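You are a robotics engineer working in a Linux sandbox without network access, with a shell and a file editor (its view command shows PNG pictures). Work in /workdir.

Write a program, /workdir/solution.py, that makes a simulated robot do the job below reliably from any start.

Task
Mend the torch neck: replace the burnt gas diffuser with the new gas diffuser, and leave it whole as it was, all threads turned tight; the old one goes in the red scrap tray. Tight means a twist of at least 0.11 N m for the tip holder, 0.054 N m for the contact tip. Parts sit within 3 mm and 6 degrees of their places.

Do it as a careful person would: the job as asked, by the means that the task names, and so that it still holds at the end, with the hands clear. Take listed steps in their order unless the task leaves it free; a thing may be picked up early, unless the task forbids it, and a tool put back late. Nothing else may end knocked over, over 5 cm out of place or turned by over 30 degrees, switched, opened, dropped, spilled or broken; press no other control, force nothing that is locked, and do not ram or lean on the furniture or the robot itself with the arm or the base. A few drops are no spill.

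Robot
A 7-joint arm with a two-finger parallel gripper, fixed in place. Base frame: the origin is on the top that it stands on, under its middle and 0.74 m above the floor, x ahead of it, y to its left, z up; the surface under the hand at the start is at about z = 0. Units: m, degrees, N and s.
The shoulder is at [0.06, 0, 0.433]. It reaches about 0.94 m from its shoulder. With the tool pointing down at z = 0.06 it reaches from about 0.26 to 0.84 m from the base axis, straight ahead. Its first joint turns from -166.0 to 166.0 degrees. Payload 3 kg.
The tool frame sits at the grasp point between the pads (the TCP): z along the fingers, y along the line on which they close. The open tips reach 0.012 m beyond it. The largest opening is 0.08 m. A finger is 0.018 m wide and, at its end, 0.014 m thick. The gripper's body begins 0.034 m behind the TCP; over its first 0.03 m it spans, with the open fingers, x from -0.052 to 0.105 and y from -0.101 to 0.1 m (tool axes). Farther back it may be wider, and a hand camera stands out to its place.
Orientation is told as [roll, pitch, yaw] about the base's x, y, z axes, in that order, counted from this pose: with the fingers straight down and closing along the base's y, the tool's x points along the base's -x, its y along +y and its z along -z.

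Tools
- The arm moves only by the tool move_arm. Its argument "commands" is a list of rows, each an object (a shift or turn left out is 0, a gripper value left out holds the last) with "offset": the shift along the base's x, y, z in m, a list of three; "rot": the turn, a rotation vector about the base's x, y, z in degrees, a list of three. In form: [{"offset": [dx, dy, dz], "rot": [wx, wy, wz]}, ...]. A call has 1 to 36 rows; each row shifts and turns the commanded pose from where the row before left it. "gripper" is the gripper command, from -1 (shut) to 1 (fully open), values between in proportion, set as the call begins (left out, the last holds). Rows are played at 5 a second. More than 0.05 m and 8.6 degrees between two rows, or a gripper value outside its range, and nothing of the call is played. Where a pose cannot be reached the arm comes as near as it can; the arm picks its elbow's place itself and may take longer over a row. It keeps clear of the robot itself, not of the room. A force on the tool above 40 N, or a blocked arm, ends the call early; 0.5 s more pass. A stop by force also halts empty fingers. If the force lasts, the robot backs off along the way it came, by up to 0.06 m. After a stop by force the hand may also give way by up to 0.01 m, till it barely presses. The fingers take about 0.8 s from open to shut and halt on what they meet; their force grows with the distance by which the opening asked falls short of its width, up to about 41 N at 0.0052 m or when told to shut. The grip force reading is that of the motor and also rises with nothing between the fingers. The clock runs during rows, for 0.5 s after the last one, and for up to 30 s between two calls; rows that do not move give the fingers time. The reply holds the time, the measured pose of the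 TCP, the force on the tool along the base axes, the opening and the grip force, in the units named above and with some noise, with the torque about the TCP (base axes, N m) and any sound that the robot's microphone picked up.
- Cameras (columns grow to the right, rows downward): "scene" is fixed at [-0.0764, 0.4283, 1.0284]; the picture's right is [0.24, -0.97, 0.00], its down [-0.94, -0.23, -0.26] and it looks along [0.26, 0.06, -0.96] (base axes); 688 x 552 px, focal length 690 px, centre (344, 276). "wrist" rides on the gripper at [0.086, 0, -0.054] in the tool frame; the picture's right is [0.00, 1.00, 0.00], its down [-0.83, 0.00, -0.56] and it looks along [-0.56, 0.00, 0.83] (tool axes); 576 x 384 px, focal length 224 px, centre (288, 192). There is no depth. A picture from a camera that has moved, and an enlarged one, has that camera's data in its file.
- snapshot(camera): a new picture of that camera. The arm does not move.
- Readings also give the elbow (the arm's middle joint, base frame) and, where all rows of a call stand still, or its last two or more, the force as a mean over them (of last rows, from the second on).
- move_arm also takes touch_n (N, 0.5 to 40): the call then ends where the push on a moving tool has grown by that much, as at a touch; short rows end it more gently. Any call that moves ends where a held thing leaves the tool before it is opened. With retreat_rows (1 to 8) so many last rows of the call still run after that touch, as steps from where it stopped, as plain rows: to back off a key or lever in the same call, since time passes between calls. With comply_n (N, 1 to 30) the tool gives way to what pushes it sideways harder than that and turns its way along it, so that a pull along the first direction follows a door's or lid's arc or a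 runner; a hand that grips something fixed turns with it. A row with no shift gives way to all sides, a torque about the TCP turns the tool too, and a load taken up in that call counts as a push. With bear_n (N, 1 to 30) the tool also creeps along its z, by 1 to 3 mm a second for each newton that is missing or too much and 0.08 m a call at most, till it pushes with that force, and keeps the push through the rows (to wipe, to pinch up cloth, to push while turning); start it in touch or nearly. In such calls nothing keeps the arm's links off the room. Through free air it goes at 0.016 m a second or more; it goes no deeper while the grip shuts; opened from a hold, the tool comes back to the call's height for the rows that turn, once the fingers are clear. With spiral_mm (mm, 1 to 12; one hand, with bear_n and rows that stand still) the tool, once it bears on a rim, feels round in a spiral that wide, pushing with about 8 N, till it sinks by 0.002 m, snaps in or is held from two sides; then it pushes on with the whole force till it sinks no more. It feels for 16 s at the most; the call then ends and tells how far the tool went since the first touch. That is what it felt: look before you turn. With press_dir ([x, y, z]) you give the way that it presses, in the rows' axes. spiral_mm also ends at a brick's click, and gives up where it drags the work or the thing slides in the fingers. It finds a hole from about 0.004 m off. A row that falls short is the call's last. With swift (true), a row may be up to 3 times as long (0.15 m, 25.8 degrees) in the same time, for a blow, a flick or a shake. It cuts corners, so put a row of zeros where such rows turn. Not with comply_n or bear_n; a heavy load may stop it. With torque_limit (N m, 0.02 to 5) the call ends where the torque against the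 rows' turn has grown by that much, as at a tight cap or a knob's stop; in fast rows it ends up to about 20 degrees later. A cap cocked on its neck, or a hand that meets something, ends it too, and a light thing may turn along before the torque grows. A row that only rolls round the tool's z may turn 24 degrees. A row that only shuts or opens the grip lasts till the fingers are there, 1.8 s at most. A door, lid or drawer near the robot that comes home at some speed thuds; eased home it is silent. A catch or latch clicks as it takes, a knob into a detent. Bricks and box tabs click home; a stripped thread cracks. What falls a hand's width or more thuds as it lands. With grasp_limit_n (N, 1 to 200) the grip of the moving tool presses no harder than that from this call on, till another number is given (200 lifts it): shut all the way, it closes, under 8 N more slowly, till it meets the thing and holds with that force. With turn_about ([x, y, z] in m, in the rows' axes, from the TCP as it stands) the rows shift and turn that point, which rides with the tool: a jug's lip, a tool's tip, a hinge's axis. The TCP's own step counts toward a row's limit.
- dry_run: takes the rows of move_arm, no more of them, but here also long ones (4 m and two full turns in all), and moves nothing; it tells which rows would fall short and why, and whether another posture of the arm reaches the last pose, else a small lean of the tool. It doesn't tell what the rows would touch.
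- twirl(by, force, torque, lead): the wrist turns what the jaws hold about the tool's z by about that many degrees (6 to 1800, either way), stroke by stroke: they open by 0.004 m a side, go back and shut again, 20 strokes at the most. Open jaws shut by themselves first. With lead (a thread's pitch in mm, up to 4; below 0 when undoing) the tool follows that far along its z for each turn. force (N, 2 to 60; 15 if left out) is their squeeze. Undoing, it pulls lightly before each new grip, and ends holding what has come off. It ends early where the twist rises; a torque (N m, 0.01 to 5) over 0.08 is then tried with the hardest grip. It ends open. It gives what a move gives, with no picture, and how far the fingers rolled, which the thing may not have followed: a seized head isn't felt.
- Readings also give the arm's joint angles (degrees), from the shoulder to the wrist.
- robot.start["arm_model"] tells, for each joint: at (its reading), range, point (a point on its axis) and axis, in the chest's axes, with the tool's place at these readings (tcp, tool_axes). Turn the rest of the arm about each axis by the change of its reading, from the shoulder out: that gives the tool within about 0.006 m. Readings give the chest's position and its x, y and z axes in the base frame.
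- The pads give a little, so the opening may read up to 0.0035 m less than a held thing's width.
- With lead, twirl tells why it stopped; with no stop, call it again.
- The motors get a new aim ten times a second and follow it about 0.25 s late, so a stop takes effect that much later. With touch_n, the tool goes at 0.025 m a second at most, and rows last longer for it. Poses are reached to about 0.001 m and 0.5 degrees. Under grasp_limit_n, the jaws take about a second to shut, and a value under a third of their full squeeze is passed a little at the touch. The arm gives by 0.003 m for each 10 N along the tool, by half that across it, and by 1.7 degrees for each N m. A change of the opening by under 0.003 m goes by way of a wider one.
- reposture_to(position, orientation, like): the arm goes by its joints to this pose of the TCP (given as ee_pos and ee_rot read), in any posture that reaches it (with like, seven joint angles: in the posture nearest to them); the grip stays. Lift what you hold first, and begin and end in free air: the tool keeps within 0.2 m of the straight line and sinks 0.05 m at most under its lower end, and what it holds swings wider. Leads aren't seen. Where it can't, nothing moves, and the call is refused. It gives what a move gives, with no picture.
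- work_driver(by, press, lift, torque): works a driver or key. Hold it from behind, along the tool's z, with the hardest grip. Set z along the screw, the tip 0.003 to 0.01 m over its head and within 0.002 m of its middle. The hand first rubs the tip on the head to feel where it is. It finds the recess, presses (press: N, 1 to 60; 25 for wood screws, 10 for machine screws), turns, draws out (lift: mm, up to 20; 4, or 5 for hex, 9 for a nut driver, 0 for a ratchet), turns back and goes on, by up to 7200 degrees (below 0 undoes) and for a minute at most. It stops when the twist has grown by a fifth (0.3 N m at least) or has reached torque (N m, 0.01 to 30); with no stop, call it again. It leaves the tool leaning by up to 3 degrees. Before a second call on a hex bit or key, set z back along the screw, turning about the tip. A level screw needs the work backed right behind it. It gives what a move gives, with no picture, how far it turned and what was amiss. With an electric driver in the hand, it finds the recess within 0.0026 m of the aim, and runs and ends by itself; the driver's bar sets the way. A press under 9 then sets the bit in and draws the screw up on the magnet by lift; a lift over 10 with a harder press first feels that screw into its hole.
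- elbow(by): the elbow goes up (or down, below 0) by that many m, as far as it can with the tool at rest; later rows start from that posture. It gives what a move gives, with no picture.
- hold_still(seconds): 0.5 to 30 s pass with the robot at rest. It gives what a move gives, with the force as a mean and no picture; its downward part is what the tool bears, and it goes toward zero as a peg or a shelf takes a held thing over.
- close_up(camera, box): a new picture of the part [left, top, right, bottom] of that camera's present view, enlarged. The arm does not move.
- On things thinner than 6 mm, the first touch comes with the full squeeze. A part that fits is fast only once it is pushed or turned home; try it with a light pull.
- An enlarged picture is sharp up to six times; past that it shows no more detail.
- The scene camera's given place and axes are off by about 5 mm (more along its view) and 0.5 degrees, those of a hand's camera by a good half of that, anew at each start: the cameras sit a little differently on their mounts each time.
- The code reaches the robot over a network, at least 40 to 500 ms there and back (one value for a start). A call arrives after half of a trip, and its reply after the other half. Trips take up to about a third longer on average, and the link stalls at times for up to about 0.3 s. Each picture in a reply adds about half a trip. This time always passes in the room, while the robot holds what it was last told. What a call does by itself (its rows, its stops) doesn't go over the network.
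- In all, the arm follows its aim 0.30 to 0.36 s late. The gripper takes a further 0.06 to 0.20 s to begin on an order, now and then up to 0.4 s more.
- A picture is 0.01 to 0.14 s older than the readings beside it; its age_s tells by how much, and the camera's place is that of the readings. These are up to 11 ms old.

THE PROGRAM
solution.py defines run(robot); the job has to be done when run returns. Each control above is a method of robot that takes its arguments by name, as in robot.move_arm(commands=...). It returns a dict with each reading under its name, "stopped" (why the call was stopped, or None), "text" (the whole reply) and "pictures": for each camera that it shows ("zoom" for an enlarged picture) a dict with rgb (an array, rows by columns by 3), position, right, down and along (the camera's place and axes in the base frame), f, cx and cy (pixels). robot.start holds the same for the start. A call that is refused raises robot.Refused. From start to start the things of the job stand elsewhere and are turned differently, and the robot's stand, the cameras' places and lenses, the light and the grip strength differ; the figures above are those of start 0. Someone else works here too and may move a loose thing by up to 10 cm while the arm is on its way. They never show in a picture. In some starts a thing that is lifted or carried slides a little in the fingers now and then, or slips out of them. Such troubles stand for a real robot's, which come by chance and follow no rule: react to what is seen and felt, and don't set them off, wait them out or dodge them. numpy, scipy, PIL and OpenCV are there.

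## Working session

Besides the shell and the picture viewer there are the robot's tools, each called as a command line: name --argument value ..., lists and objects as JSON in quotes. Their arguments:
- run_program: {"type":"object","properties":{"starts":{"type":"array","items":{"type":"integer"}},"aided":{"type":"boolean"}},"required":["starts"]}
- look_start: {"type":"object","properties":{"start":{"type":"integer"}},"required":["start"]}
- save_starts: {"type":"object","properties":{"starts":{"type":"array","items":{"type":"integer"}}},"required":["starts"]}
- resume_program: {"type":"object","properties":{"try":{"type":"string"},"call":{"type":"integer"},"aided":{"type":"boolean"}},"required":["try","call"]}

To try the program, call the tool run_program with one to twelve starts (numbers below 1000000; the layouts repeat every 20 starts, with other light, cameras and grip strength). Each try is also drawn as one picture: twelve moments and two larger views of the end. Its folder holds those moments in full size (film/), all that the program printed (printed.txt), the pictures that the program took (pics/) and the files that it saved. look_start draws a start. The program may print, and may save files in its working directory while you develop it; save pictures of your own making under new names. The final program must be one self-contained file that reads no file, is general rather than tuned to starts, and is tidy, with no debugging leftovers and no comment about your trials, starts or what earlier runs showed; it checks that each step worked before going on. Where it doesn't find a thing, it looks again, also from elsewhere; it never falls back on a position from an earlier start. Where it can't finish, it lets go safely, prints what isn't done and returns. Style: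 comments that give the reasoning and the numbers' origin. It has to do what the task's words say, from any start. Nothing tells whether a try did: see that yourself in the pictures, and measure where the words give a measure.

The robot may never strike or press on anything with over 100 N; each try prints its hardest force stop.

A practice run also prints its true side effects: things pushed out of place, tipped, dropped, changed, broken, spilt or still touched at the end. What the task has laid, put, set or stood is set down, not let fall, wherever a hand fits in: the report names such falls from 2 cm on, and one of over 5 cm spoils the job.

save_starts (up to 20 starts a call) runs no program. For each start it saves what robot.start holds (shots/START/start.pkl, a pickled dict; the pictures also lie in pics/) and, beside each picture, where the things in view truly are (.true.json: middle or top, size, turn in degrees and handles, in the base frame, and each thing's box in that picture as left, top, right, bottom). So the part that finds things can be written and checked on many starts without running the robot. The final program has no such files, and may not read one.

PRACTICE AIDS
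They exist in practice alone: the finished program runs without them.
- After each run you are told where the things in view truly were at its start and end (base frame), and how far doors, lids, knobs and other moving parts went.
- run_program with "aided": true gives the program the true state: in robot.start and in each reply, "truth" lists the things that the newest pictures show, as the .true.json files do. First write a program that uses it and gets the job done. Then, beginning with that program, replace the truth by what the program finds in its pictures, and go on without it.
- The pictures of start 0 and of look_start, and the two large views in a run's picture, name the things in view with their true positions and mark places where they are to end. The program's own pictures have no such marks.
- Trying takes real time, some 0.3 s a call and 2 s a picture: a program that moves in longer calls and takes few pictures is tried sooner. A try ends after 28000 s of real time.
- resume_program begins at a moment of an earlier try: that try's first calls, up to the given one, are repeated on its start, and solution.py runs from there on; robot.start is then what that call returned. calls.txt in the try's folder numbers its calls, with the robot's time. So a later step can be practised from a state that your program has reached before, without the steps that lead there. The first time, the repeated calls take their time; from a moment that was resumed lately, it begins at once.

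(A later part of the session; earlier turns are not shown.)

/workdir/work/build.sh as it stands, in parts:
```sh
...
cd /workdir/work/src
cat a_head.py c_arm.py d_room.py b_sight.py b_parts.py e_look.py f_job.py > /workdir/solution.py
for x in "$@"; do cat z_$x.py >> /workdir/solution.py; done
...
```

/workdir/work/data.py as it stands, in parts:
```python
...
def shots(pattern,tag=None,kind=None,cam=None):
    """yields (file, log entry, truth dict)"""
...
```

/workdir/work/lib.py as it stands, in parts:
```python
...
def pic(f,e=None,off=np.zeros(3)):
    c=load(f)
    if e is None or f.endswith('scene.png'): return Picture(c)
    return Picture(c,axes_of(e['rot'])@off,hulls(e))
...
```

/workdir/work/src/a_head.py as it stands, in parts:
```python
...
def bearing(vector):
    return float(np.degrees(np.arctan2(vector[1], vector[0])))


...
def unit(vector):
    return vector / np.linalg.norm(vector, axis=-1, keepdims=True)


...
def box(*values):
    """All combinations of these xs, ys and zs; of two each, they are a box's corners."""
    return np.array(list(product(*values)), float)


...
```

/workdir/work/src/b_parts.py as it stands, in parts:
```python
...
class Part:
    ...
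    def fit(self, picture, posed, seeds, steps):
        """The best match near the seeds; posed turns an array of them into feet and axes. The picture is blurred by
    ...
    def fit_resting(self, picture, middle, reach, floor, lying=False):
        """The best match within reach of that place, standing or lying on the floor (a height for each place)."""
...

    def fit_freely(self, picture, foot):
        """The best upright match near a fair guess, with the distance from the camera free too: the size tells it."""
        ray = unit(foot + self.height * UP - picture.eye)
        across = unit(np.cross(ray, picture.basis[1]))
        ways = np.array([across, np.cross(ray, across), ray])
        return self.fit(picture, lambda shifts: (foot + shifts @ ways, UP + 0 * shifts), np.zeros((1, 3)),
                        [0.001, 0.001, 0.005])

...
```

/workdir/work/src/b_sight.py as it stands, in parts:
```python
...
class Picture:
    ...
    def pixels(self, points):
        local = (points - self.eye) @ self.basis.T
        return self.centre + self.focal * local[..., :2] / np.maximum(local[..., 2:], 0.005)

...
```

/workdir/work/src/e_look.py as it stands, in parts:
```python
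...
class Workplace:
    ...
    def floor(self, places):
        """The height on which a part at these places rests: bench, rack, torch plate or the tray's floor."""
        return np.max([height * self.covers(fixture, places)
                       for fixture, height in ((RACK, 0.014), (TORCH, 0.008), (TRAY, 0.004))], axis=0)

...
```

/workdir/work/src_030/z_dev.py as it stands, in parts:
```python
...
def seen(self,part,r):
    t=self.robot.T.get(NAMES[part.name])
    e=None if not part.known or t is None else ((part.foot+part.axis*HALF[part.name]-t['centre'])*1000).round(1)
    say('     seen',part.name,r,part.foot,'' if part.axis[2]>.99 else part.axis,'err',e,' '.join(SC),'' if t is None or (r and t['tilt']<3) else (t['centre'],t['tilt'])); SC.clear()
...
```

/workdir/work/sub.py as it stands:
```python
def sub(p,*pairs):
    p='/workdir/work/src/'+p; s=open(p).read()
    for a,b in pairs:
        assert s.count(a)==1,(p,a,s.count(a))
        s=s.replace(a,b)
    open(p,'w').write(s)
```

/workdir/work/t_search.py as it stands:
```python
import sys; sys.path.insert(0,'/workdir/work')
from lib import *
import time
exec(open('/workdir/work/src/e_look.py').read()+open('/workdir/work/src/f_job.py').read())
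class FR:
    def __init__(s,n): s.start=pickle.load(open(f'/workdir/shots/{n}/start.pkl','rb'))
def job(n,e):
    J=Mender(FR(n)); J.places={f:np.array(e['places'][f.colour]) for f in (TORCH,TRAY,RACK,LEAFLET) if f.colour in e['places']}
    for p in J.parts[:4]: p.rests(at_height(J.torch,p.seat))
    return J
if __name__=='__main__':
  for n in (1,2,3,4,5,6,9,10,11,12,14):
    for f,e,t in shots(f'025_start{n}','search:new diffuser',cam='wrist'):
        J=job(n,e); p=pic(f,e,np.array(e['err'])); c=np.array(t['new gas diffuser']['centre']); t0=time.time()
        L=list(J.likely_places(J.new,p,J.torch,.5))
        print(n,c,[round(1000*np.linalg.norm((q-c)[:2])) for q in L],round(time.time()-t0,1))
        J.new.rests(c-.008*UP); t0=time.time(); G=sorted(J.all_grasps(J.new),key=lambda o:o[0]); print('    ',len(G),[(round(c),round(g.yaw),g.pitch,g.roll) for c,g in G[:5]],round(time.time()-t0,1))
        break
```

```bash
cd /workdir/work && python - <<'E'
from sub import sub
sub('b_parts.py',
('''    def fit_freely(self, picture, foot):''','''    def fit_leaning(self, picture, seen, floor):
        """The best match near a lying sighting, with one end propped up. The middle rises along its line of sight,
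        where the picture has shown it."""
        middle = self.middle(seen)
        ray = (picture.eye - middle) / (picture.eye - middle)[2]

        def posed(poses):
            axes = Rotation.from_euler('yz', poses[:, 2:], degrees=True).apply([1, 0, 0])
            half = self.height / 2 * axes
            middles = middle + poses[:, :2] @ np.eye(3)[:2]
            heights = floor(middles - np.sign(half[:, 2:]) * half) + self.radius + abs(half[:, 2])
            return middles + np.outer(heights - middle[2], ray) - half, axes

        shifts = (-0.004, 0, 0.004)
        seeds = box(shifts, shifts, range(-40, 41, 8), bearing(seen.axis) + np.arange(-15, 16, 5))
        return self.fit(picture, posed, seeds, [0.002, 0.002, 4, 3])

    def fit_freely(self, picture, foot):'''))
E
cat > t_lean.py <<'E'
import sys; sys.path.insert(0,'/workdir/work')
from t_search import *
HALF={'gas nozzle':.0485,'tip holder':.013}
for r in sys.argv[1:]:
  n=int(r.split('start')[1]); k=0
  for f,e,t in shots(r,cam='zoom'):
    for name in HALF:
        nm={'gas nozzle':'nozzle'}.get(name,name)
        if not e['tag'].endswith(nm) or not e['tag'].startswith(('search','look_closely')) or 'teal' not in e['places']: continue
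        J=job(n,e); part=J.nozzle if nm=='nozzle' else J.holder
        p=pic(f,e,np.array(e['err'])); c=np.array(t[name]['centre']); u=p.pixels(c)
        ray=unit(np.array([*((p.size/2-p.centre)/p.focal),1])@p.basis); mid=p.eye+ray*(p.eye[2]-part.height/2)/-ray[2]
        true=t[name]['tilt']>30 and np.linalg.norm((mid-c)[:2])<.035
        if t[name]['tilt']<30 and np.linalg.norm((mid-c)[:2])<.035: continue
        k+=1
        if not true and k%3: continue
        s=part.fit_resting(p,mid,.012 if not true else .02,J.floor,True); t0=time.time()
        if s.score<.33 and not true: continue
        l=part.fit_leaning(p,s,J.floor)
        er=lambda s:((s.foot+s.axis*HALF[name]-c)*1000).round().astype(int)
        print(r,nm,'TRUE ' if true else 'false','eye %.2f'%p.eye[2],'flat %.2f'%s.score,er(s) if true else '','lean %.2f'%l.score,er(l) if true else '','tilt %.0f'%np.degrees(np.arccos(l.axis[2])),t[name]['tilt'] if true else '','%.1fs'%(time.time()-t0),flush=True)
E
export OMP_NUM_THREADS=1; python t_lean.py 030_start14 030_start4 030_start16 > c1.txt & python t_lean.py 030_start6 030_start2 030_start17 028_start8 > c2.txt; wait; grep -h TRUE c1.txt c2.txt; grep -h false c1.txt c2.txt | sort -k9 -r | head -24
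```

```text
030_start14 nozzle TRUE  eye 0.44 flat 0.53 [  1   3 -19] lean 0.57 [  1   3 -18] tilt 89 66 0.5s
030_start14 nozzle TRUE  eye 0.44 flat 0.55 [ -3  -1 -19] lean 0.60 [-3 -2  1] tilt 66 66 0.6s
030_start4 nozzle TRUE  eye 0.44 flat 0.59 [ 0 -2 -1] lean 0.64 [-1  1 -1] tilt 90 90 0.6s
030_start4 nozzle TRUE  eye 0.44 flat 0.58 [ 3 -3 -1] lean 0.58 [ 3 -3 -1] tilt 90 90 0.7s
030_start4 tip holder TRUE  eye 0.44 flat 0.68 [-1  1 -1] lean 0.74 [0 0 1] tilt 93 98 0.6s
030_start4 nozzle TRUE  eye 0.15 flat 0.58 [-1 -1 -1] lean 0.58 [-1 -1 -1] tilt 90 90 0.8s
030_start4 nozzle TRUE  eye 0.15 flat 0.59 [-1 -1 -1] lean 0.60 [-1 -1 -1] tilt 90 90 0.8s
030_start4 nozzle TRUE  eye 0.15 flat 0.60 [-1 -1 -1] lean 0.61 [-1 -1 -1] tilt 90 90 0.8s
030_start6 nozzle TRUE  eye 0.44 flat 0.51 [ 4  2 -1] lean 0.66 [0 0 0] tilt 90 90 0.8s
030_start6 nozzle TRUE  eye 0.44 flat 0.62 [ 0  0 -1] lean 0.65 [0 0 0] tilt 89 90 0.7s
030_start6 nozzle TRUE  eye 0.44 flat 0.66 [-1  1 -1] lean 0.66 [-1  1 -1] tilt 90 90 0.6s
030_start2 tip holder TRUE  eye 0.44 flat 0.60 [-3  1  0] lean 0.65 [-2  0  5] tilt 98 95 0.5s
030_start2 tip holder TRUE  eye 0.44 flat 0.60 [-3  1  0] lean 0.64 [-2  0  7] tilt 101 95 0.5s
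030_start2 tip holder TRUE  eye 0.44 flat 0.63 [-1  0  0] lean 0.65 [-1  2  5] tilt 97 95 0.5s
030_start2 tip holder TRUE  eye 0.44 flat 0.64 [-1  1  0] lean 0.66 [-1  2  4] tilt 97 95 0.5s
030_start2 tip holder TRUE  eye 0.44 flat 0.63 [-1  1  0] lean 0.66 [-1  2  4] tilt 97 95 0.4s
030_start17 tip holder TRUE  eye 0.43 flat 0.71 [-3  0  0] lean 0.74 [-3  0  1] tilt 85 95 0.4s
030_start17 tip holder TRUE  eye 0.43 flat 0.72 [-3  1  0] lean 0.72 [-2  1  4] tilt 71 95 0.4s
028_start8 tip holder TRUE  eye 0.44 flat 0.59 [2 0 0] lean 0.61 [ 2 -1  2] tilt 93 95 0.4s
028_start8 tip holder TRUE  eye 0.44 flat 0.60 [2 0 0] lean 0.60 [2 0 0] tilt 90 95 0.4s
028_start8 tip holder TRUE  eye 0.44 flat 0.48 [0 1 0] lean 0.49 [0 1 0] tilt 90 95 0.5s
028_start8 tip holder TRUE  eye 0.44 flat 0.48 [0 1 0] lean 0.48 [0 1 0] tilt 90 95 0.5s
028_start8 tip holder TRUE  eye 0.13 flat 0.63 [2 1 0] lean 0.63 [2 1 0] tilt 90 95 0.4s
028_start8 tip holder TRUE  eye 0.13 flat 0.62 [2 1 0] lean 0.62 [2 1 0] tilt 90 95 0.5s
028_start8 tip holder TRUE  eye 0.13 flat 0.63 [1 0 0] lean 0.64 [1 0 0] tilt 90 95 0.6s
028_start8 tip holder TRUE  eye 0.13 flat 0.66 [1 0 0] lean 0.67 [1 1 0] tilt 91 95 0.6s
028_start8 tip holder TRUE  eye 0.09 flat 0.62 [1 0 0] lean 0.65 [ 1 -5  1] tilt 92 95 0.4s
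028_start8 tip holder TRUE  eye 0.09 flat 0.62 [1 0 0] lean 0.66 [ 1 -5  1] tilt 92 95 0.5s
030_start4 nozzle false eye 0.12 flat 0.64  lean 0.66  tilt 86  0.8s
030_start16 nozzle false eye 0.43 flat 0.45  lean 0.50  tilt 104  0.7s
030_start16 nozzle false eye 0.43 flat 0.48  lean 0.50  tilt 100  0.7s
030_start16 nozzle false eye 0.44 flat 0.36  lean 0.46  tilt 125  0.8s
030_start4 nozzle false eye 0.44 flat 0.35  lean 0.46  tilt 111  0.6s
030_start14 nozzle false eye 0.44 flat 0.44  lean 0.45  tilt 89  0.6s
030_start16 nozzle false eye 0.44 flat 0.43  lean 0.44  tilt 92  0.8s
030_start14 nozzle false eye 0.44 flat 0.40  lean 0.42  tilt 78  0.6s
030_start4 nozzle false eye 0.44 flat 0.39  lean 0.41  tilt 88  0.6s
030_start16 nozzle false eye 0.43 flat 0.39  lean 0.40  tilt 96  0.7s
030_start4 nozzle false eye 0.44 flat 0.35  lean 0.40  tilt 79  0.8s
030_start14 nozzle false eye 0.44 flat 0.38  lean 0.39  tilt 93  0.7s
030_start4 nozzle false eye 0.44 flat 0.37  lean 0.38  tilt 85  0.6s
030_start14 nozzle false eye 0.44 flat 0.37  lean 0.38  tilt 108  0.6s
030_start14 nozzle false eye 0.44 flat 0.34  lean 0.37  tilt 99  0.7s
030_start16 nozzle false eye 0.43 flat 0.35  lean 0.37  tilt 76  0.9s
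030_start16 nozzle false eye 0.44 flat 0.34  lean 0.34  tilt 90  0.6s
030_start2 tip holder false eye 0.44 flat 0.50  lean 0.58  tilt 68  0.6s
030_start16 tip holder false eye 0.44 flat 0.52  lean 0.51  tilt 89  0.6s
030_start16 tip holder false eye 0.44 flat 0.45  lean 0.51  tilt 100  0.6s
030_start16 tip holder false eye 0.44 flat 0.50  lean 0.50  tilt 85  0.5s
030_start16 tip holder false eye 0.44 flat 0.45  lean 0.50  tilt 104  0.6s
030_start16 tip holder false eye 0.44 flat 0.50  lean 0.49  tilt 89  0.5s
030_start2 tip holder false eye 0.44 flat 0.46  lean 0.49  tilt 79  0.6s
```

```bash
cd /workdir; cat work/build.sh; wc -l work/src/*; cat work/src/a_head.py work/src/c_arm.py
```

```text
#!/bin/bash
cd /workdir/work/src
cat a_head.py c_arm.py d_room.py b_sight.py b_parts.py e_look.py f_job.py > /workdir/solution.py
for x in "$@"; do cat z_$x.py >> /workdir/solution.py; done
python -c "import ast;ast.parse(open('/workdir/solution.py').read())" && wc -l /workdir/solution.py
python -m pyflakes /workdir/solution.py 2>/dev/null | head
   69 work/src/a_head.py
  185 work/src/b_parts.py
  189 work/src/b_sight.py
  188 work/src/c_arm.py
  122 work/src/d_room.py
  278 work/src/e_look.py
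  484 work/src/f_job.py
  101 work/src/z_dev.py
    9 work/src/z_drops.py
   92 work/src/z_survey.py
 1717 total
"""Mend a torch neck: swap its burnt gas diffuser for the new one.

From the bottom up, the torch's upright stem carries the diffuser, a spatter ring, the tip holder (on a thread, with
the contact tip screwed into it) and, over them all, the nozzle (a push fit). The robot stands the nozzle, the holder
and the ring on the bench, sets the burnt diffuser into the scrap tray, and builds the torch up again with the new one.

Big things are found by their colours, the parts by matching their outlines to the edges in the hand camera's
pictures. Each part is looked at before it is taken from the bench, while it is held and after it is put; when it is
not as expected, it is set down or searched for, and its step starts over. Units are m, degrees and N.
"""
from collections import namedtuple
from functools import cached_property, lru_cache, partial
from itertools import chain, islice, product

import cv2
import numpy as np
from scipy.spatial import ConvexHull
from scipy.spatial.transform import Rotation

UP = np.array([0.0, 0.0, 1.0])


class Trouble(Exception):
    """A step did not work; the caller may look again and retry."""


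class Jolt(Trouble):
    """The robot stopped a call at its force limit."""


class Failure(Exception):
    """A step cannot be done."""


def heading(degrees):
    """The level unit vector at this angle from the base's x."""
    return np.array([np.cos(np.radians(degrees)), np.sin(np.radians(degrees)), 0.0])


def bearing(vector):
    return float(np.degrees(np.arctan2(vector[1], vector[0])))


def wrap(degrees):
    return (degrees + 180.0) % 360.0 - 180.0


def unit(vector):
    return vector / np.linalg.norm(vector, axis=-1, keepdims=True)


def at_height(point, z):
    return np.array([point[0], point[1], z], float)


def spin(degrees):
    return Rotation.from_euler('z', degrees, degrees=True).as_matrix()


def box(*values):
    """All combinations of these xs, ys and zs; of two each, they are a box's corners."""
    return np.array(list(product(*values)), float)


def cheapest(options):
    """The things of a list of (cost, thing), in the order of their costs."""
    return [thing for _, thing in sorted(options, key=lambda option: option[0])]


# ---------------------------------------------------------------- the arm

SHOULDER = np.array([0.06, 0.0, 0.433])
TOOL_DOWN = np.diag([-1.0, 1.0, -1.0])
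# From the arm's model: the wrist's centre lies 0.207 m behind the TCP and 0.088 m aside; upper arm and forearm
# are 0.327 and 0.393 m long. The elbow's stops leave 0.20 to 0.72 m between shoulder and wrist; keep inside that.
WRIST_BACK, WRIST_ASIDE, UPPER_ARM, FOREARM = 0.207, 0.088, 0.327, 0.393
WRIST_NEAREST, WRIST_FARTHEST = 0.235, 0.690
# The last joint reads about (bearing of the TCP - yaw) and runs from -209 to 119 degrees: so yaw - bearing may
# lie in this range, with a reserve for the elbow's swing.
YAW_RANGE = (-105.0, 195.0)
FINGER_REACH = 0.012


@lru_cache(maxsize=4096)
def tool_axes(roll, pitch, yaw):
    return Rotation.from_euler('xyz', [roll, pitch, yaw], degrees=True).as_matrix() @ TOOL_DOWN


class Pose(namedtuple('Pose', 'p yaw pitch roll', defaults=(0.0, 0.0))):
    """A place of the TCP with a yaw that counts whole turns. Pitch is the lean about the jaws' closing line."""

    @property
    def axes(self):
        return tool_axes(self.roll, self.pitch, self.yaw)

    def moved(self, shift):
        return self._replace(p=self.p + shift)

    def at_height(self, z):
        return self._replace(p=at_height(self.p, z))

    def backed(self, distance):
        return self.moved(-distance * self.axes[:, 2])

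    def towards(self, other, share):
        return Pose(*(a + (b - a) * share for a, b in zip(self, other)))


def line(start, end, step=0.04, turn=8.0):
    """The poses of a straight move, one a row; a row may shift 0.05 m and turn 8.6 degrees at the most."""
    angle = np.hypot(abs(end.yaw - start.yaw) + abs(end.roll - start.roll), end.pitch - start.pitch)
    count = int(np.ceil(max(np.linalg.norm(end.p - start.p) / step, angle / turn, 1)))
    return [start.towards(end, (i + 1) / count) for i in range(count)]


def arm_points(pose):
    """Wrist centre and elbow for this pose, with the elbow upright."""
    along = pose.axes[:, 2]
    flange = pose.p - WRIST_BACK * along
    out = flange - SHOULDER
    wrist = flange - WRIST_ASIDE * unit(out - (out @ along) * along)
    span = np.linalg.norm(wrist - SHOULDER)
    line = (wrist - SHOULDER) / span
    run = (span ** 2 + UPPER_ARM ** 2 - FOREARM ** 2) / (2 * span)
    rise = np.sqrt(max(UPPER_ARM ** 2 - run ** 2, 0.0))
    return wrist, SHOULDER + run * line + rise * unit(UP - line[2] * line)


def overreach(pose):
    """How far the wrist lies beyond (+) or short of (-) its comfortable range."""
    span = np.linalg.norm(arm_points(pose)[0] - SHOULDER)
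    return span - np.clip(span, WRIST_NEAREST, WRIST_FARTHEST)


def within_reach(pose):
    """The pose, shifted to or from the base as far as the reach needs."""
    outward = heading(bearing(pose.p - SHOULDER))
    for _ in range(8):
        excess = overreach(pose)
        if abs(excess) < 0.0005:
            break
        pose = pose.moved(-excess * outward)
    return pose


def yaws_like(yaw, point, period=360.0):
    """All yaws, equal to this one but for whole periods, that the last joint allows at that point."""
    low, high = bearing(point - SHOULDER) + np.array(YAW_RANGE)
    return np.arange(low + (yaw - low) % period, high, period)


class Arm:
    """Moves the tool and keeps account of the commanded pose, which the robot does not tell."""

    def __init__(self, robot):
        self.robot = robot
        self.reply = robot.start
        self.holding = False
        self.opening = self.width
        self.take_over()

    @property
    def axes(self):
        return tool_axes(*self.reply['ee_rot'])

    @property
    def p(self):
        return np.array(self.reply['ee_pos'], float)

    @property
    def width(self):
        return self.reply['grip_width']

    def take_over(self):
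        """After a call that ended early, the commanded pose is where the tool is. The last joint tells which
        whole turn the yaw is in."""
        roll, pitch, yaw = self.reply['ee_rot']
        about = bearing(self.p - SHOULDER) - self.reply['joint angles'][6]
        self.aim = Pose(self.p, about + wrap(yaw - about), pitch, roll)
        self.arrivals = 1

    def rows(self, poses):
        return [{'offset': (pose.p - before.p).tolist(),
                 'rot': Rotation.from_matrix(pose.axes @ before.axes.T).as_rotvec(degrees=True).tolist()}
                for before, pose in zip([self.aim] + poses, poses)]

    def play(self, poses, **options):
        """Plays the poses; tells whether a touch or a twist ended them early."""
        for first in range(0, len(poses), 36):
            batch = poses[first:first + 36]
            self.reply = self.robot.move_arm(commands=self.rows(batch), **options)
            stop, fell_short = self.reply['stopped'] or '', 'out of reach' in self.reply['text']
            self.aim = batch[-1]
            if stop or fell_short or 'bear_n' in options:
                self.take_over()
            # The thinnest thing gripped reads 0.01 m, so jaws under 0.006 m are empty.
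            if self.holding and (self.width < 0.006 or 'left the tool' in stop):
                self.holding = False
                raise Trouble('it slipped out of the fingers')
            if 'passed its limit' in stop:
                raise Jolt('the force on the hand was too high')
            if stop and ('touch_n' in options or 'torque_limit' in options or 'bear_n' in options):
                return True
            if stop or fell_short:
                raise Trouble(stop or 'the arm fell short')
        return False

    def go(self, pose, step=0.04, turn=8.0, rest=0, **options):
        return self.play(line(self.aim, pose, step, turn) + [pose] * rest, **options)

    def shift(self, dz, **options):
        return self.go(self.aim.moved(dz * UP), **options)

    def arrive(self, path):
        """Plays a path through free air. The tool then rests within some 0.5 mm of its command, on either side:
        the mean of these misses is the error of the account."""
        self.play(path + path[-1:])
        self.arrivals += 1
        self.aim = self.aim.moved((self.p - self.aim.p) / min(self.arrivals, 10))

    def open(self, width):
        self.holding, self.opening = False, width
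        self.play([self.aim], gripper=float(np.clip(width / 0.04 - 1, -1, 1)))

    def shut(self):
        """First slowly, under 8 N, so as to flick nothing away; then with the full force. That is as high as the
        robot's force limit, so squeezing a fixed part may end the call: the jaws are then told once more."""
        self.play([self.aim], gripper=-1.0, grasp_limit_n=7)
        try:
            self.play([self.aim], gripper=-1.0, grasp_limit_n=200)
        except Jolt:
            self.play([self.aim], gripper=-1.0)

    def give_way(self):
        """Takes the side load off the tool: the arm gives 0.00015 m for each newton across it."""
        self.go(self.aim.moved(0.00015 * at_height(self.reply['force'], 0.0)))

    def can_play(self, poses):
        """Asks the robot whether a path is within its joints' range and clear of its own body."""
        picked = [poses[i] for i in np.unique(np.linspace(0, len(poses) - 1, 30).round().astype(int))]
        try:
            return 'fall short' not in self.robot.dry_run(commands=self.rows(picked))['text']
        except self.robot.Refused:
            return False

    def reposture(self, pose):
        """Goes by the joints to a downward pose high over the bench, with the elbow upright; tells whether it could."""
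        turn = bearing(pose.p - SHOULDER)
        try:
            self.reply = self.robot.reposture_to(position=pose.p.tolist(), orientation=[0, 0, wrap(pose.yaw)],
                                                 like=[turn, 0, 0, 110, 0, 70, turn - pose.yaw])
        except self.robot.Refused:
            return False
        self.take_over()
        return True
```

```bash
cd /workdir; cat work/src/d_room.py work/src/e_look.py
```

```text
# ---------------------------------------------------------------- keeping clear

class Solid:
    """A convex obstacle."""

    def __init__(self, corners):
        self.planes = np.unique(ConvexHull(corners).equations.round(6), axis=0)
        self.low, self.high = corners.min(axis=0), corners.max(axis=0)

    def distance(self, points):
        """Distance outside the solid; at its edges it comes out somewhat too small, which is the safe side."""
        return (self.planes[:, :3] @ points.T + self.planes[:, 3:]).max(axis=0)


def placed(corners, origin, yaw):
    return corners @ spin(yaw).T + at_height(origin, 0.0)


# The robot's pedestal with its foot and its post, as measured in the scene pictures.
PEDESTAL = [Solid(box((-0.18, 0.155), (-0.135, 0.225), (0.0, 0.1))),
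            Solid(box((-0.1, 0.14), (-0.1, 0.1), (0.1, 0.5))),
            Solid(box((-0.2, -0.12), (0.14, 0.22), (0.1, 1.2)))]


def grid(xs, ys, zs, step=0.014):
    """Points that fill a box."""
    return box(*(np.linspace(a, b, int(np.ceil(abs(b - a) / step)) + 1) for a, b in (xs, ys, zs)))


def shell(xs, ys, zs):
    """Points on the front and the sides of a box in tool axes, too close for the torch's stem to pass between."""
    points = grid(xs, ys, zs, 0.009)
    return points[(points == points.max(axis=0)).any(axis=1) | (points == points.min(axis=0))[:, :2].any(axis=1)]


# The hand in tool axes, as measured in the scene camera's pictures: palm, the box beside it, the camera, its stalk,
# the handle over the palm and the round wrist. All reach far back, to cover the way in along the fingers too.
HAND = np.vstack([shell((-0.022, 0.022), (-0.102, 0.102), (-0.034, -0.13)),
                  shell((-0.054, -0.022), (-0.017, 0.017), (-0.046, -0.13)),
                  shell((0.074, 0.11), (-0.014, 0.014), (-0.052, -0.14)),
                  shell((0.022, 0.074), (-0.006, 0.006), (-0.07, -0.14)),
                  shell((-0.038, 0.038), (-0.088, -0.025), (-0.113, -0.18)),
                  [0.046 * heading(angle) - back * UP for angle in range(0, 360, 12)
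                   for back in np.arange(0.11, 0.25, 0.012)]])


@lru_cache(maxsize=64)
def finger_points(opening):
    """The fingers in tool axes: 0.018 m wide, 0.014 m thick at their ends and twice that at the palm."""
    inner = opening / 2
    finger = np.vstack([grid((-0.009, 0.009), (inner, inner + 0.014), (FINGER_REACH, -0.008), 0.009),
                        grid((-0.011, 0.011), (inner + 0.004, inner + 0.022), (-0.02, -0.02), 0.009),
                        grid((-0.011, 0.011), (inner + 0.008, inner + 0.028), (-0.03, -0.03), 0.009)])
    return np.vstack([finger, finger * [1, -1, 1]])


# The underside of wrist and forearm, which are 0.06 m thick about their axis and bulge to 0.11 m at the sides:
# the share of the way from the wrist to the elbow, the distance aside, and the height over that axis.
FOREARM_UNDERSIDE = np.vstack([box(np.arange(-0.15, 0.6, 0.05), np.linspace(-0.08, 0.08, 7), (-0.06,)),
                               box(np.arange(-0.15, 0.6, 0.05), (-0.11, 0.11), (-0.03,))])


def forearm_points(pose):
    wrist, elbow = arm_points(pose)
    return wrist + FOREARM_UNDERSIDE @ [elbow - wrist, heading(bearing(wrist - SHOULDER) + 90), UP]


def gap(points, solids):
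    """The least distance of the points from the solids; more than 0.04 m is of no interest."""
    low, high = points.min(axis=0) - 0.04, points.max(axis=0) + 0.04
    return min([0.04] + [solid.distance(points).min() for solid in solids
                         if (solid.low < high).all() and (solid.high > low).all()])


def in_view(point, eye, solids):
    """Whether no solid is at the point or hides it from the eye."""
    return gap(np.linspace(point, eye, 100), solids + PEDESTAL) > 0


def hand_gap(pose, solids):
    """The least distance of palm, camera and forearm from the bench and the solids."""
    hand = HAND @ pose.axes.T + pose.p
    return min(hand[:, 2].min(), gap(hand, solids + PEDESTAL), gap(forearm_points(pose), solids))


def finger_gap(pose, opening, solids):
    return gap(finger_points(opening) @ pose.axes.T + pose.p, solids + PEDESTAL)


# Paths keep this clear of everything. A long part can slide down by 0.03 m before its end leaves the pads, so a
# load is lifted by the sum of both before it travels.
CLEARANCE, SLIDE = 0.015, 0.03
LIFT = CLEARANCE + SLIDE


def route(arm, goal, solids, load):
    """Up, across and down to the goal, at the lowest height where hand and load (points in tool axes) stay
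    clear, or as clear as they are at the path's ends."""
    def clearance(pose):
        carried = load @ pose.axes.T
        ends = pose.p + np.vstack([finger_points(arm.width) @ pose.axes.T, carried, carried - SLIDE * UP])
        return min(hand_gap(pose, solids), ends[:, 2].min(), gap(ends, solids + PEDESTAL))

    start = arm.aim
    wanted = min(CLEARANCE, clearance(start), clearance(goal)) - 0.001
    for height in np.arange(min(start.p[2], goal.p[2]), 0.5, 0.02):
        corners = [start] + [end.at_height(max(height, end.p[2])) for end in (start, goal)]
        corners = [a for a, b in zip(corners, [None] + corners) if b is None or differ(a, b)]
        corners += [goal] * differ(corners[-1], goal)
        legs = list(zip(corners, corners[1:]))
        if all(clearance(within_reach(pose)) >= wanted for a, b in legs for pose in line(a, b, 0.02)):
            path = [start]
            for pose in [within_reach(pose) for a, b in legs for pose in line(a, b)][:-1] + [goal]:
                path += line(path[-1], pose, 0.048, 8.2)
            return path[1:]
    return None


def differ(a, b):
    return not np.allclose(np.hstack(a), np.hstack(b), rtol=0, atol=1e-5)


# ---------------------------------------------------------------- knowing what is where

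# The hand's camera looks 34 degrees off the fingers: with that lean it looks straight down.
CAMERA_LEAN = 34.0
# From 0.44 m it takes in 1.1 by 0.7 m of bench, and the fingers pass 0.12 m over the leaflet.
OVERVIEW_HEIGHT = 0.44
# With a part's top this far beyond the TCP, all of it shows above the fingers.
VIEW_GAP = 0.045
# Enlarged, a part matches by 0.5 (shiny, and lying on what it mirrors) to 0.8, and clutter by under 0.4.
GOOD_MATCH, SURE_MATCH = 0.45, 0.65
# The burnt diffuser's grey level is under 95, the new one's over 130 even in the shade.
PALE = 112


class Workplace:
    """The robot's knowledge of the bench, and its ways of looking and of getting about."""

    def __init__(self, robot):
        self.robot, self.arm = robot, Arm(robot)
        self.parts = self.nozzle, self.holder, self.ring, self.burnt, self.new = torch_parts()
        self.held = self.hold = None
        self.places = {}
        self.overviews = []
        self.camera = (np.array(robot.start['pictures']['wrist']['position']) - self.arm.p) @ self.arm.axes
        self.camera_error = np.zeros(3)

    @property
    def torch(self):
        return at_height(self.places[TORCH], 0.0)

    @property
    def load(self):
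        """The held part's points in tool axes."""
        return self.held.points(self.hold) if self.held else np.zeros((0, 3))

    def covers(self, fixture, places):
        """Which of these places lie on the fixture's level face."""
        if fixture not in self.places:
            return np.zeros(np.shape(places)[:-1], bool)
        pose = self.places[fixture]
        local = (places[..., :2] - pose[:2]) @ spin(pose[2])[:2, :2] - fixture.middle[:2]
        return (abs(local) < fixture.half_sizes).all(axis=-1)

    def floor(self, places):
        """The height on which a part at these places rests: bench, rack, torch plate or the tray's floor."""
        return np.max([height * self.covers(fixture, places)
                       for fixture, height in ((RACK, 0.014), (TORCH, 0.008), (TRAY, 0.004))], axis=0)

    def under(self, point):
        return at_height(point, self.floor(point))

    def over_torch(self, point):
        return np.linalg.norm((point - self.torch)[:2]) < 0.02 and point[2] > 0.07

    def on_torch(self, part):
        return part.known and self.over_torch(part.foot)

    def solids(self, without=None):
        solids = [solid for fixture, pose in self.places.items() for solid in fixture.solids(pose)]
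        return solids + [Solid(part.points(part)) for part in self.parts if part.known and part is not without]

    # ---- getting about

    def rise(self):
        self.arm.go(within_reach(self.arm.aim.at_height(max(self.arm.aim.p[2], OVERVIEW_HEIGHT))))

    def straighten(self, point):
        """Brings the hand high up on the way to that point, with the elbow upright. Where the forearm is hooked
        behind the robot's post, the joints find a way only by a place close to the shoulder and off to one side."""
        arm = self.arm
        goal = within_reach(Pose(0.4 * heading(bearing(point)) + OVERVIEW_HEIGHT * UP, bearing(point)))
        self.rise()
        now = bearing(arm.p - SHOULDER)
        for swing in (40, -40, 70, -70):
            if arm.reposture(goal):
                return
            arm.reposture(Pose(at_height(SHOULDER + 0.265 * heading(now + swing), 0.6), goal.yaw))
        arm.reposture(goal)

    def approach(self, options, lead_in=lambda pose: pose):
        """Of the options (cost, pose), takes the cheapest that the arm can get to, and goes as far as its lead-in.
        If the joints allow none from here, the arm first straightens its posture, high over the bench."""
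        arm, solids, poses = self.arm, self.solids(), cheapest(options)[:30]
        for fresh_posture in (False, True) if poses else ():
            if fresh_posture:
                self.straighten(poses[0].p)
            for pose in poses:
                path = route(arm, lead_in(pose), solids, self.load)
                if path and arm.can_play(path + line(path[-1], pose)):
                    arm.arrive(path)
                    return pose
        raise Trouble('the hand cannot get there')

    def turning_cost(self, yaw):
        return abs(yaw - self.arm.aim.yaw) / 50

    # ---- taking pictures

    def hand_picture(self, data):
        """A picture of the hand's camera, in which the empty fingers and the palm are masked."""
        arm = self.arm
        fingers = finger_points(arm.width)
        hand = [fingers[fingers[:, 1] > 0], fingers[fingers[:, 1] < 0], box((-0.05, 0.02), (-0.1, 0.1), (-0.04,))]
        return Picture(data, arm.axes @ self.camera_error, [points @ arm.axes.T + arm.p for points in hand])

    def snap(self):
        return self.hand_picture(self.robot.snapshot(camera='wrist')['pictures']['wrist'])

    def enlarge(self, wide, point, reach):
        """The surroundings of a point in the present view, enlarged; past six times there is no more detail."""
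        half = np.clip(reach * wide.focal / np.linalg.norm(point - wide.eye), wide.size[1] / 12, wide.size[1] / 2 - 1)
        middle = np.clip(wide.pixels(point), half, wide.size - half)
        corners = [int(value) for value in (*(middle - half), *(middle + half))]
        return self.hand_picture(self.robot.close_up(camera='wrist', box=corners)['pictures']['zoom'])

    def overview(self, point, turn=0.0):
        """A picture straight down on that point, or from as near as the arm's reach and the wall allow, with the
        hand turned by about so much from its present yaw."""
        options, solids = [], self.solids()
        for yaw, share in product(yaws_like(0, point, 15), (1.0, 0.75, 0.5)):
            wanted = Pose(at_height(point, OVERVIEW_HEIGHT), yaw, CAMERA_LEAN)
            wanted = wanted.moved(-wanted.axes @ self.camera)
            pose = within_reach(wanted.moved((share - 1) * at_height(point - self.arm.p, 0)))
            miss = abs(abs(wrap(yaw - self.arm.aim.yaw)) - turn) / 50 + 20 * np.linalg.norm(pose.p - wanted.p)
            if hand_gap(pose, solids) > 0.03:
                options.append((miss + self.turning_cost(yaw) / 10, pose))
        self.approach(options)
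        return self.snap()

    def overviews_round(self, middle):
        """Overviews with their places: over that point both ways round, as the fingers hide a part of each picture,
        and then from its four sides."""
        sides = [(middle + 0.2 * heading(bearing(middle) + angle), 0) for angle in (180, 0, 90, 270)]
        for point, turn in [(middle, 0), (middle, 150)] + sides:
            yield self.overview(point, turn), point

    # ---- the survey

    def find_torch(self):
        """The scene camera gives a first guess unless the arm is in its way; the hand's camera has to confirm it."""
        ahead = bearing(self.arm.p)
        for turn in (0, 0, -45, 45, -90, 90):
            scene = Picture(self.robot.snapshot(camera='scene')['pictures']['scene'])
            guess, score = TORCH.find([scene], np.zeros(3), 0.9)
            point = at_height(guess, 0) if score > 0.3 and turn == 0 else 0.35 * heading(ahead + turn)
            self.straighten(point)
            pose, score = TORCH.find([self.overview(point)], point, 0.6)
            if score > 0.4:
                return pose
        raise Failure('the torch is not to be seen')

    def survey(self):
        """Finds torch, tray, rack and leaflet. Seen whole, each scores over 0.4 a picture; look-alikes under 0.15."""
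        self.overviews, self.camera_error = [], np.zeros(3)
        self.places[TORCH] = self.find_torch()
        for picture, _ in self.overviews_round(self.torch):
            self.overviews.append((picture, self.arm.axes))
            for fixture in (TORCH, TRAY, RACK, LEAFLET) if len(self.overviews) > 1 else ():
                pose, score = fixture.find([picture for picture, _ in self.overviews], self.torch, 0.6)
                if score > 0.3:
                    self.places[fixture] = pose
            if len(self.places) == 4 and len(self.overviews) > 1:
                break
        if TRAY not in self.places:
            raise Failure('the scrap tray is not to be seen')
        self.nozzle.rests(at_height(self.torch, self.nozzle.seat))
        self.calibrate()
        for part in self.parts[:4]:
            part.rests(at_height(self.torch, part.seat))
        self.new.foot = self.torch
        return True

    def calibrate(self):
        """Looks at the nozzle from three sides. The camera's error turns with the hand and the torch does not,
        which tells both; the nozzle's size in the pictures tells the error in height."""
        nozzle, looks = self.nozzle, []
        for turn in (-45, 45, 135, 0, 90, 180):
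            self.approach([(0, Pose(nozzle.foot + (nozzle.height + VIEW_GAP) * UP, bearing(self.torch) + turn))])
            picture = self.enlarge(self.snap(), nozzle.foot + 0.065 * UP, 0.05)
            seen = nozzle.fit_freely(picture, nozzle.fit_resting(picture, nozzle.foot, 0.02, level(nozzle.seat)).foot)
            if seen.score > GOOD_MATCH:
                looks.append((picture, self.arm.axes, seen.foot))
            if len(looks) == 3:
                break
        else:
            raise Trouble('the nozzle is not to be seen on the torch')
        height = np.mean([foot[2] for _, _, foot in looks])
        feet = np.array([nozzle.fit_resting(picture, foot, 0.003, level(height)).foot for picture, _, foot in looks])
        system = np.vstack([np.hstack([np.eye(3)[:, :2], -axes]) for _, axes, _ in looks])
        answer = np.linalg.lstsq(system, (feet - nozzle.seat * UP).ravel(), rcond=None)[0]
        self.camera_error = answer[2:]
        for picture, axes in self.overviews:
            picture.eye += axes @ self.camera_error
        for fixture, pose in self.places.items():
            self.places[fixture], _ = fixture.refine([picture for picture, _ in self.overviews], [pose])
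        self.places[TORCH][:2] = answer[:2]

    # ---- looking for parts

    def look_at_torch(self, part):
        """Sees whether that part is on the torch, and how high; a second look is from another side."""
        top = max(STEM_TOP, part.seat + part.height)
        for turn in (0, 90):
            self.approach([(abs(abs(yaw - self.arm.aim.yaw) - turn), Pose(at_height(self.torch, top + VIEW_GAP), yaw))
                           for yaw in yaws_like(self.arm.aim.yaw, self.torch, 30)])
            middle = at_height(self.torch, part.seat + part.height * 0.65)
            # Up and down the stem, and 0.0015 m to either side for the camera's error.
            tries = box(np.linspace(-0.0015, 0.0015, 7), np.arange(part.seat - 0.02, top, 0.0002))
            feet = self.torch + tries @ [self.arm.axes[:, 1], UP]
            scores = part.match(self.enlarge(self.snap(), middle, 0.03 + part.height / 4), feet, UP, 2.0)
            foot = at_height(self.torch, feet[scores.argmax(), 2])
            # The stem hides some of the outline. Lower than its seat, the outline has only found the part beneath.
            if scores.max() > 0.4 and foot[2] > part.seat - 0.003:
                part.rests(foot)
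                return True
        part.known = False
        return False

    def doubts(self, part, picture, seen):
        """Counts the reasons to doubt a sighting: the rack's labels look like lying parts, ring and diffuser are
        alike but for their height, and the two diffusers but for their shade."""
        lying, middle = seen.axis[2] < 0.5, part.middle(seen)
        twin = (self.new if part is self.ring else self.ring).fit_resting(picture, middle, 0.005, self.floor, lying)
        return sum([lying and self.covers(RACK, middle),
                    part.short and twin.score > seen.score + 0.03,
                    part is (self.burnt if part.brightness(picture, seen) > PALE else self.new)])

    def recognise(self, part, wide, places):
        """Enlarges these places in turn until the part is seen for sure, and gives the best sighting. One doubt
        takes a sure sighting down to a good one."""
        sightings, solids = [], self.solids(part)
        for place in places:
            picture = self.enlarge(wide, place + part.height / 2 * UP, 0.027 + part.height / 2)
            for lying in (False, True):
                seen = part.fit_resting(picture, place, 0.012, self.floor, lying)
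                if seen.score > GOOD_MATCH and in_view(part.middle(seen), picture.eye, solids):
                    doubts = self.doubts(part, picture, seen)
                    sightings.append(seen._replace(score=seen.score - doubts * (SURE_MATCH - GOOD_MATCH)))
            if best_of(sightings).score > SURE_MATCH:
                break
        return best_of(sightings)

    def likely_places(self, part, wide, middle, reach):
        """The likeliest places in a wide picture, on the bench and what lies flat on it: three each for the part
        standing and lying, within 0.2 m of the middle and beyond, so that clutter in one place crowds nothing out."""
        places, solids = patch(middle, reach, 0.003), self.solids(part)
        ground = wide.at(wide.near('bench', 12), np.column_stack([places, np.zeros(len(places))]))
        places = places[(ground > 0.5) | (self.floor(places) > 0)]
        near = np.linalg.norm(places - middle[:2], axis=1) < 0.2
        for lying, some in product((False, True), (places[near], places[~near])):
            yield from islice((place for place in part.suspects(wide, some, self.floor, lying)
                               if in_view(place + part.radius * UP, wide.eye, solids)), 3)

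    def look_closely(self, part):
        """Looks, from where the hand is, at where the part should be and then round about; tells whether it is seen."""
        wide, place = self.snap(), self.under(part.middle(part))
        seen = self.recognise(part, wide, chain([place], self.likely_places(part, wide, place, 0.15)))
        part.known = False
        if seen.score > GOOD_MATCH:
            part.rests(seen.foot, seen.axis)
        return part.known

    def search(self, part):
        """Looks for a part on the torch, if it was there last, then from above its last place and above the torch.
        The more pictures have shown nothing better, the weaker a sighting will do."""
        last, sightings = part.foot, []
        for middle in (last, self.torch):
            if self.over_torch(last) and self.look_at_torch(part):
                return True
            for number, (wide, point) in enumerate(self.overviews_round(at_height(middle, 0.0))):
                sightings.append(self.recognise(part, wide, self.likely_places(part, wide, point, 0.5)))
                seen = best_of(sightings)
                if seen.score > max(SURE_MATCH - 0.07 * number, GOOD_MATCH):
                    part.rests(seen.foot, seen.axis)
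                    return True
        raise Failure(f'the {part.name} is not to be seen')
```

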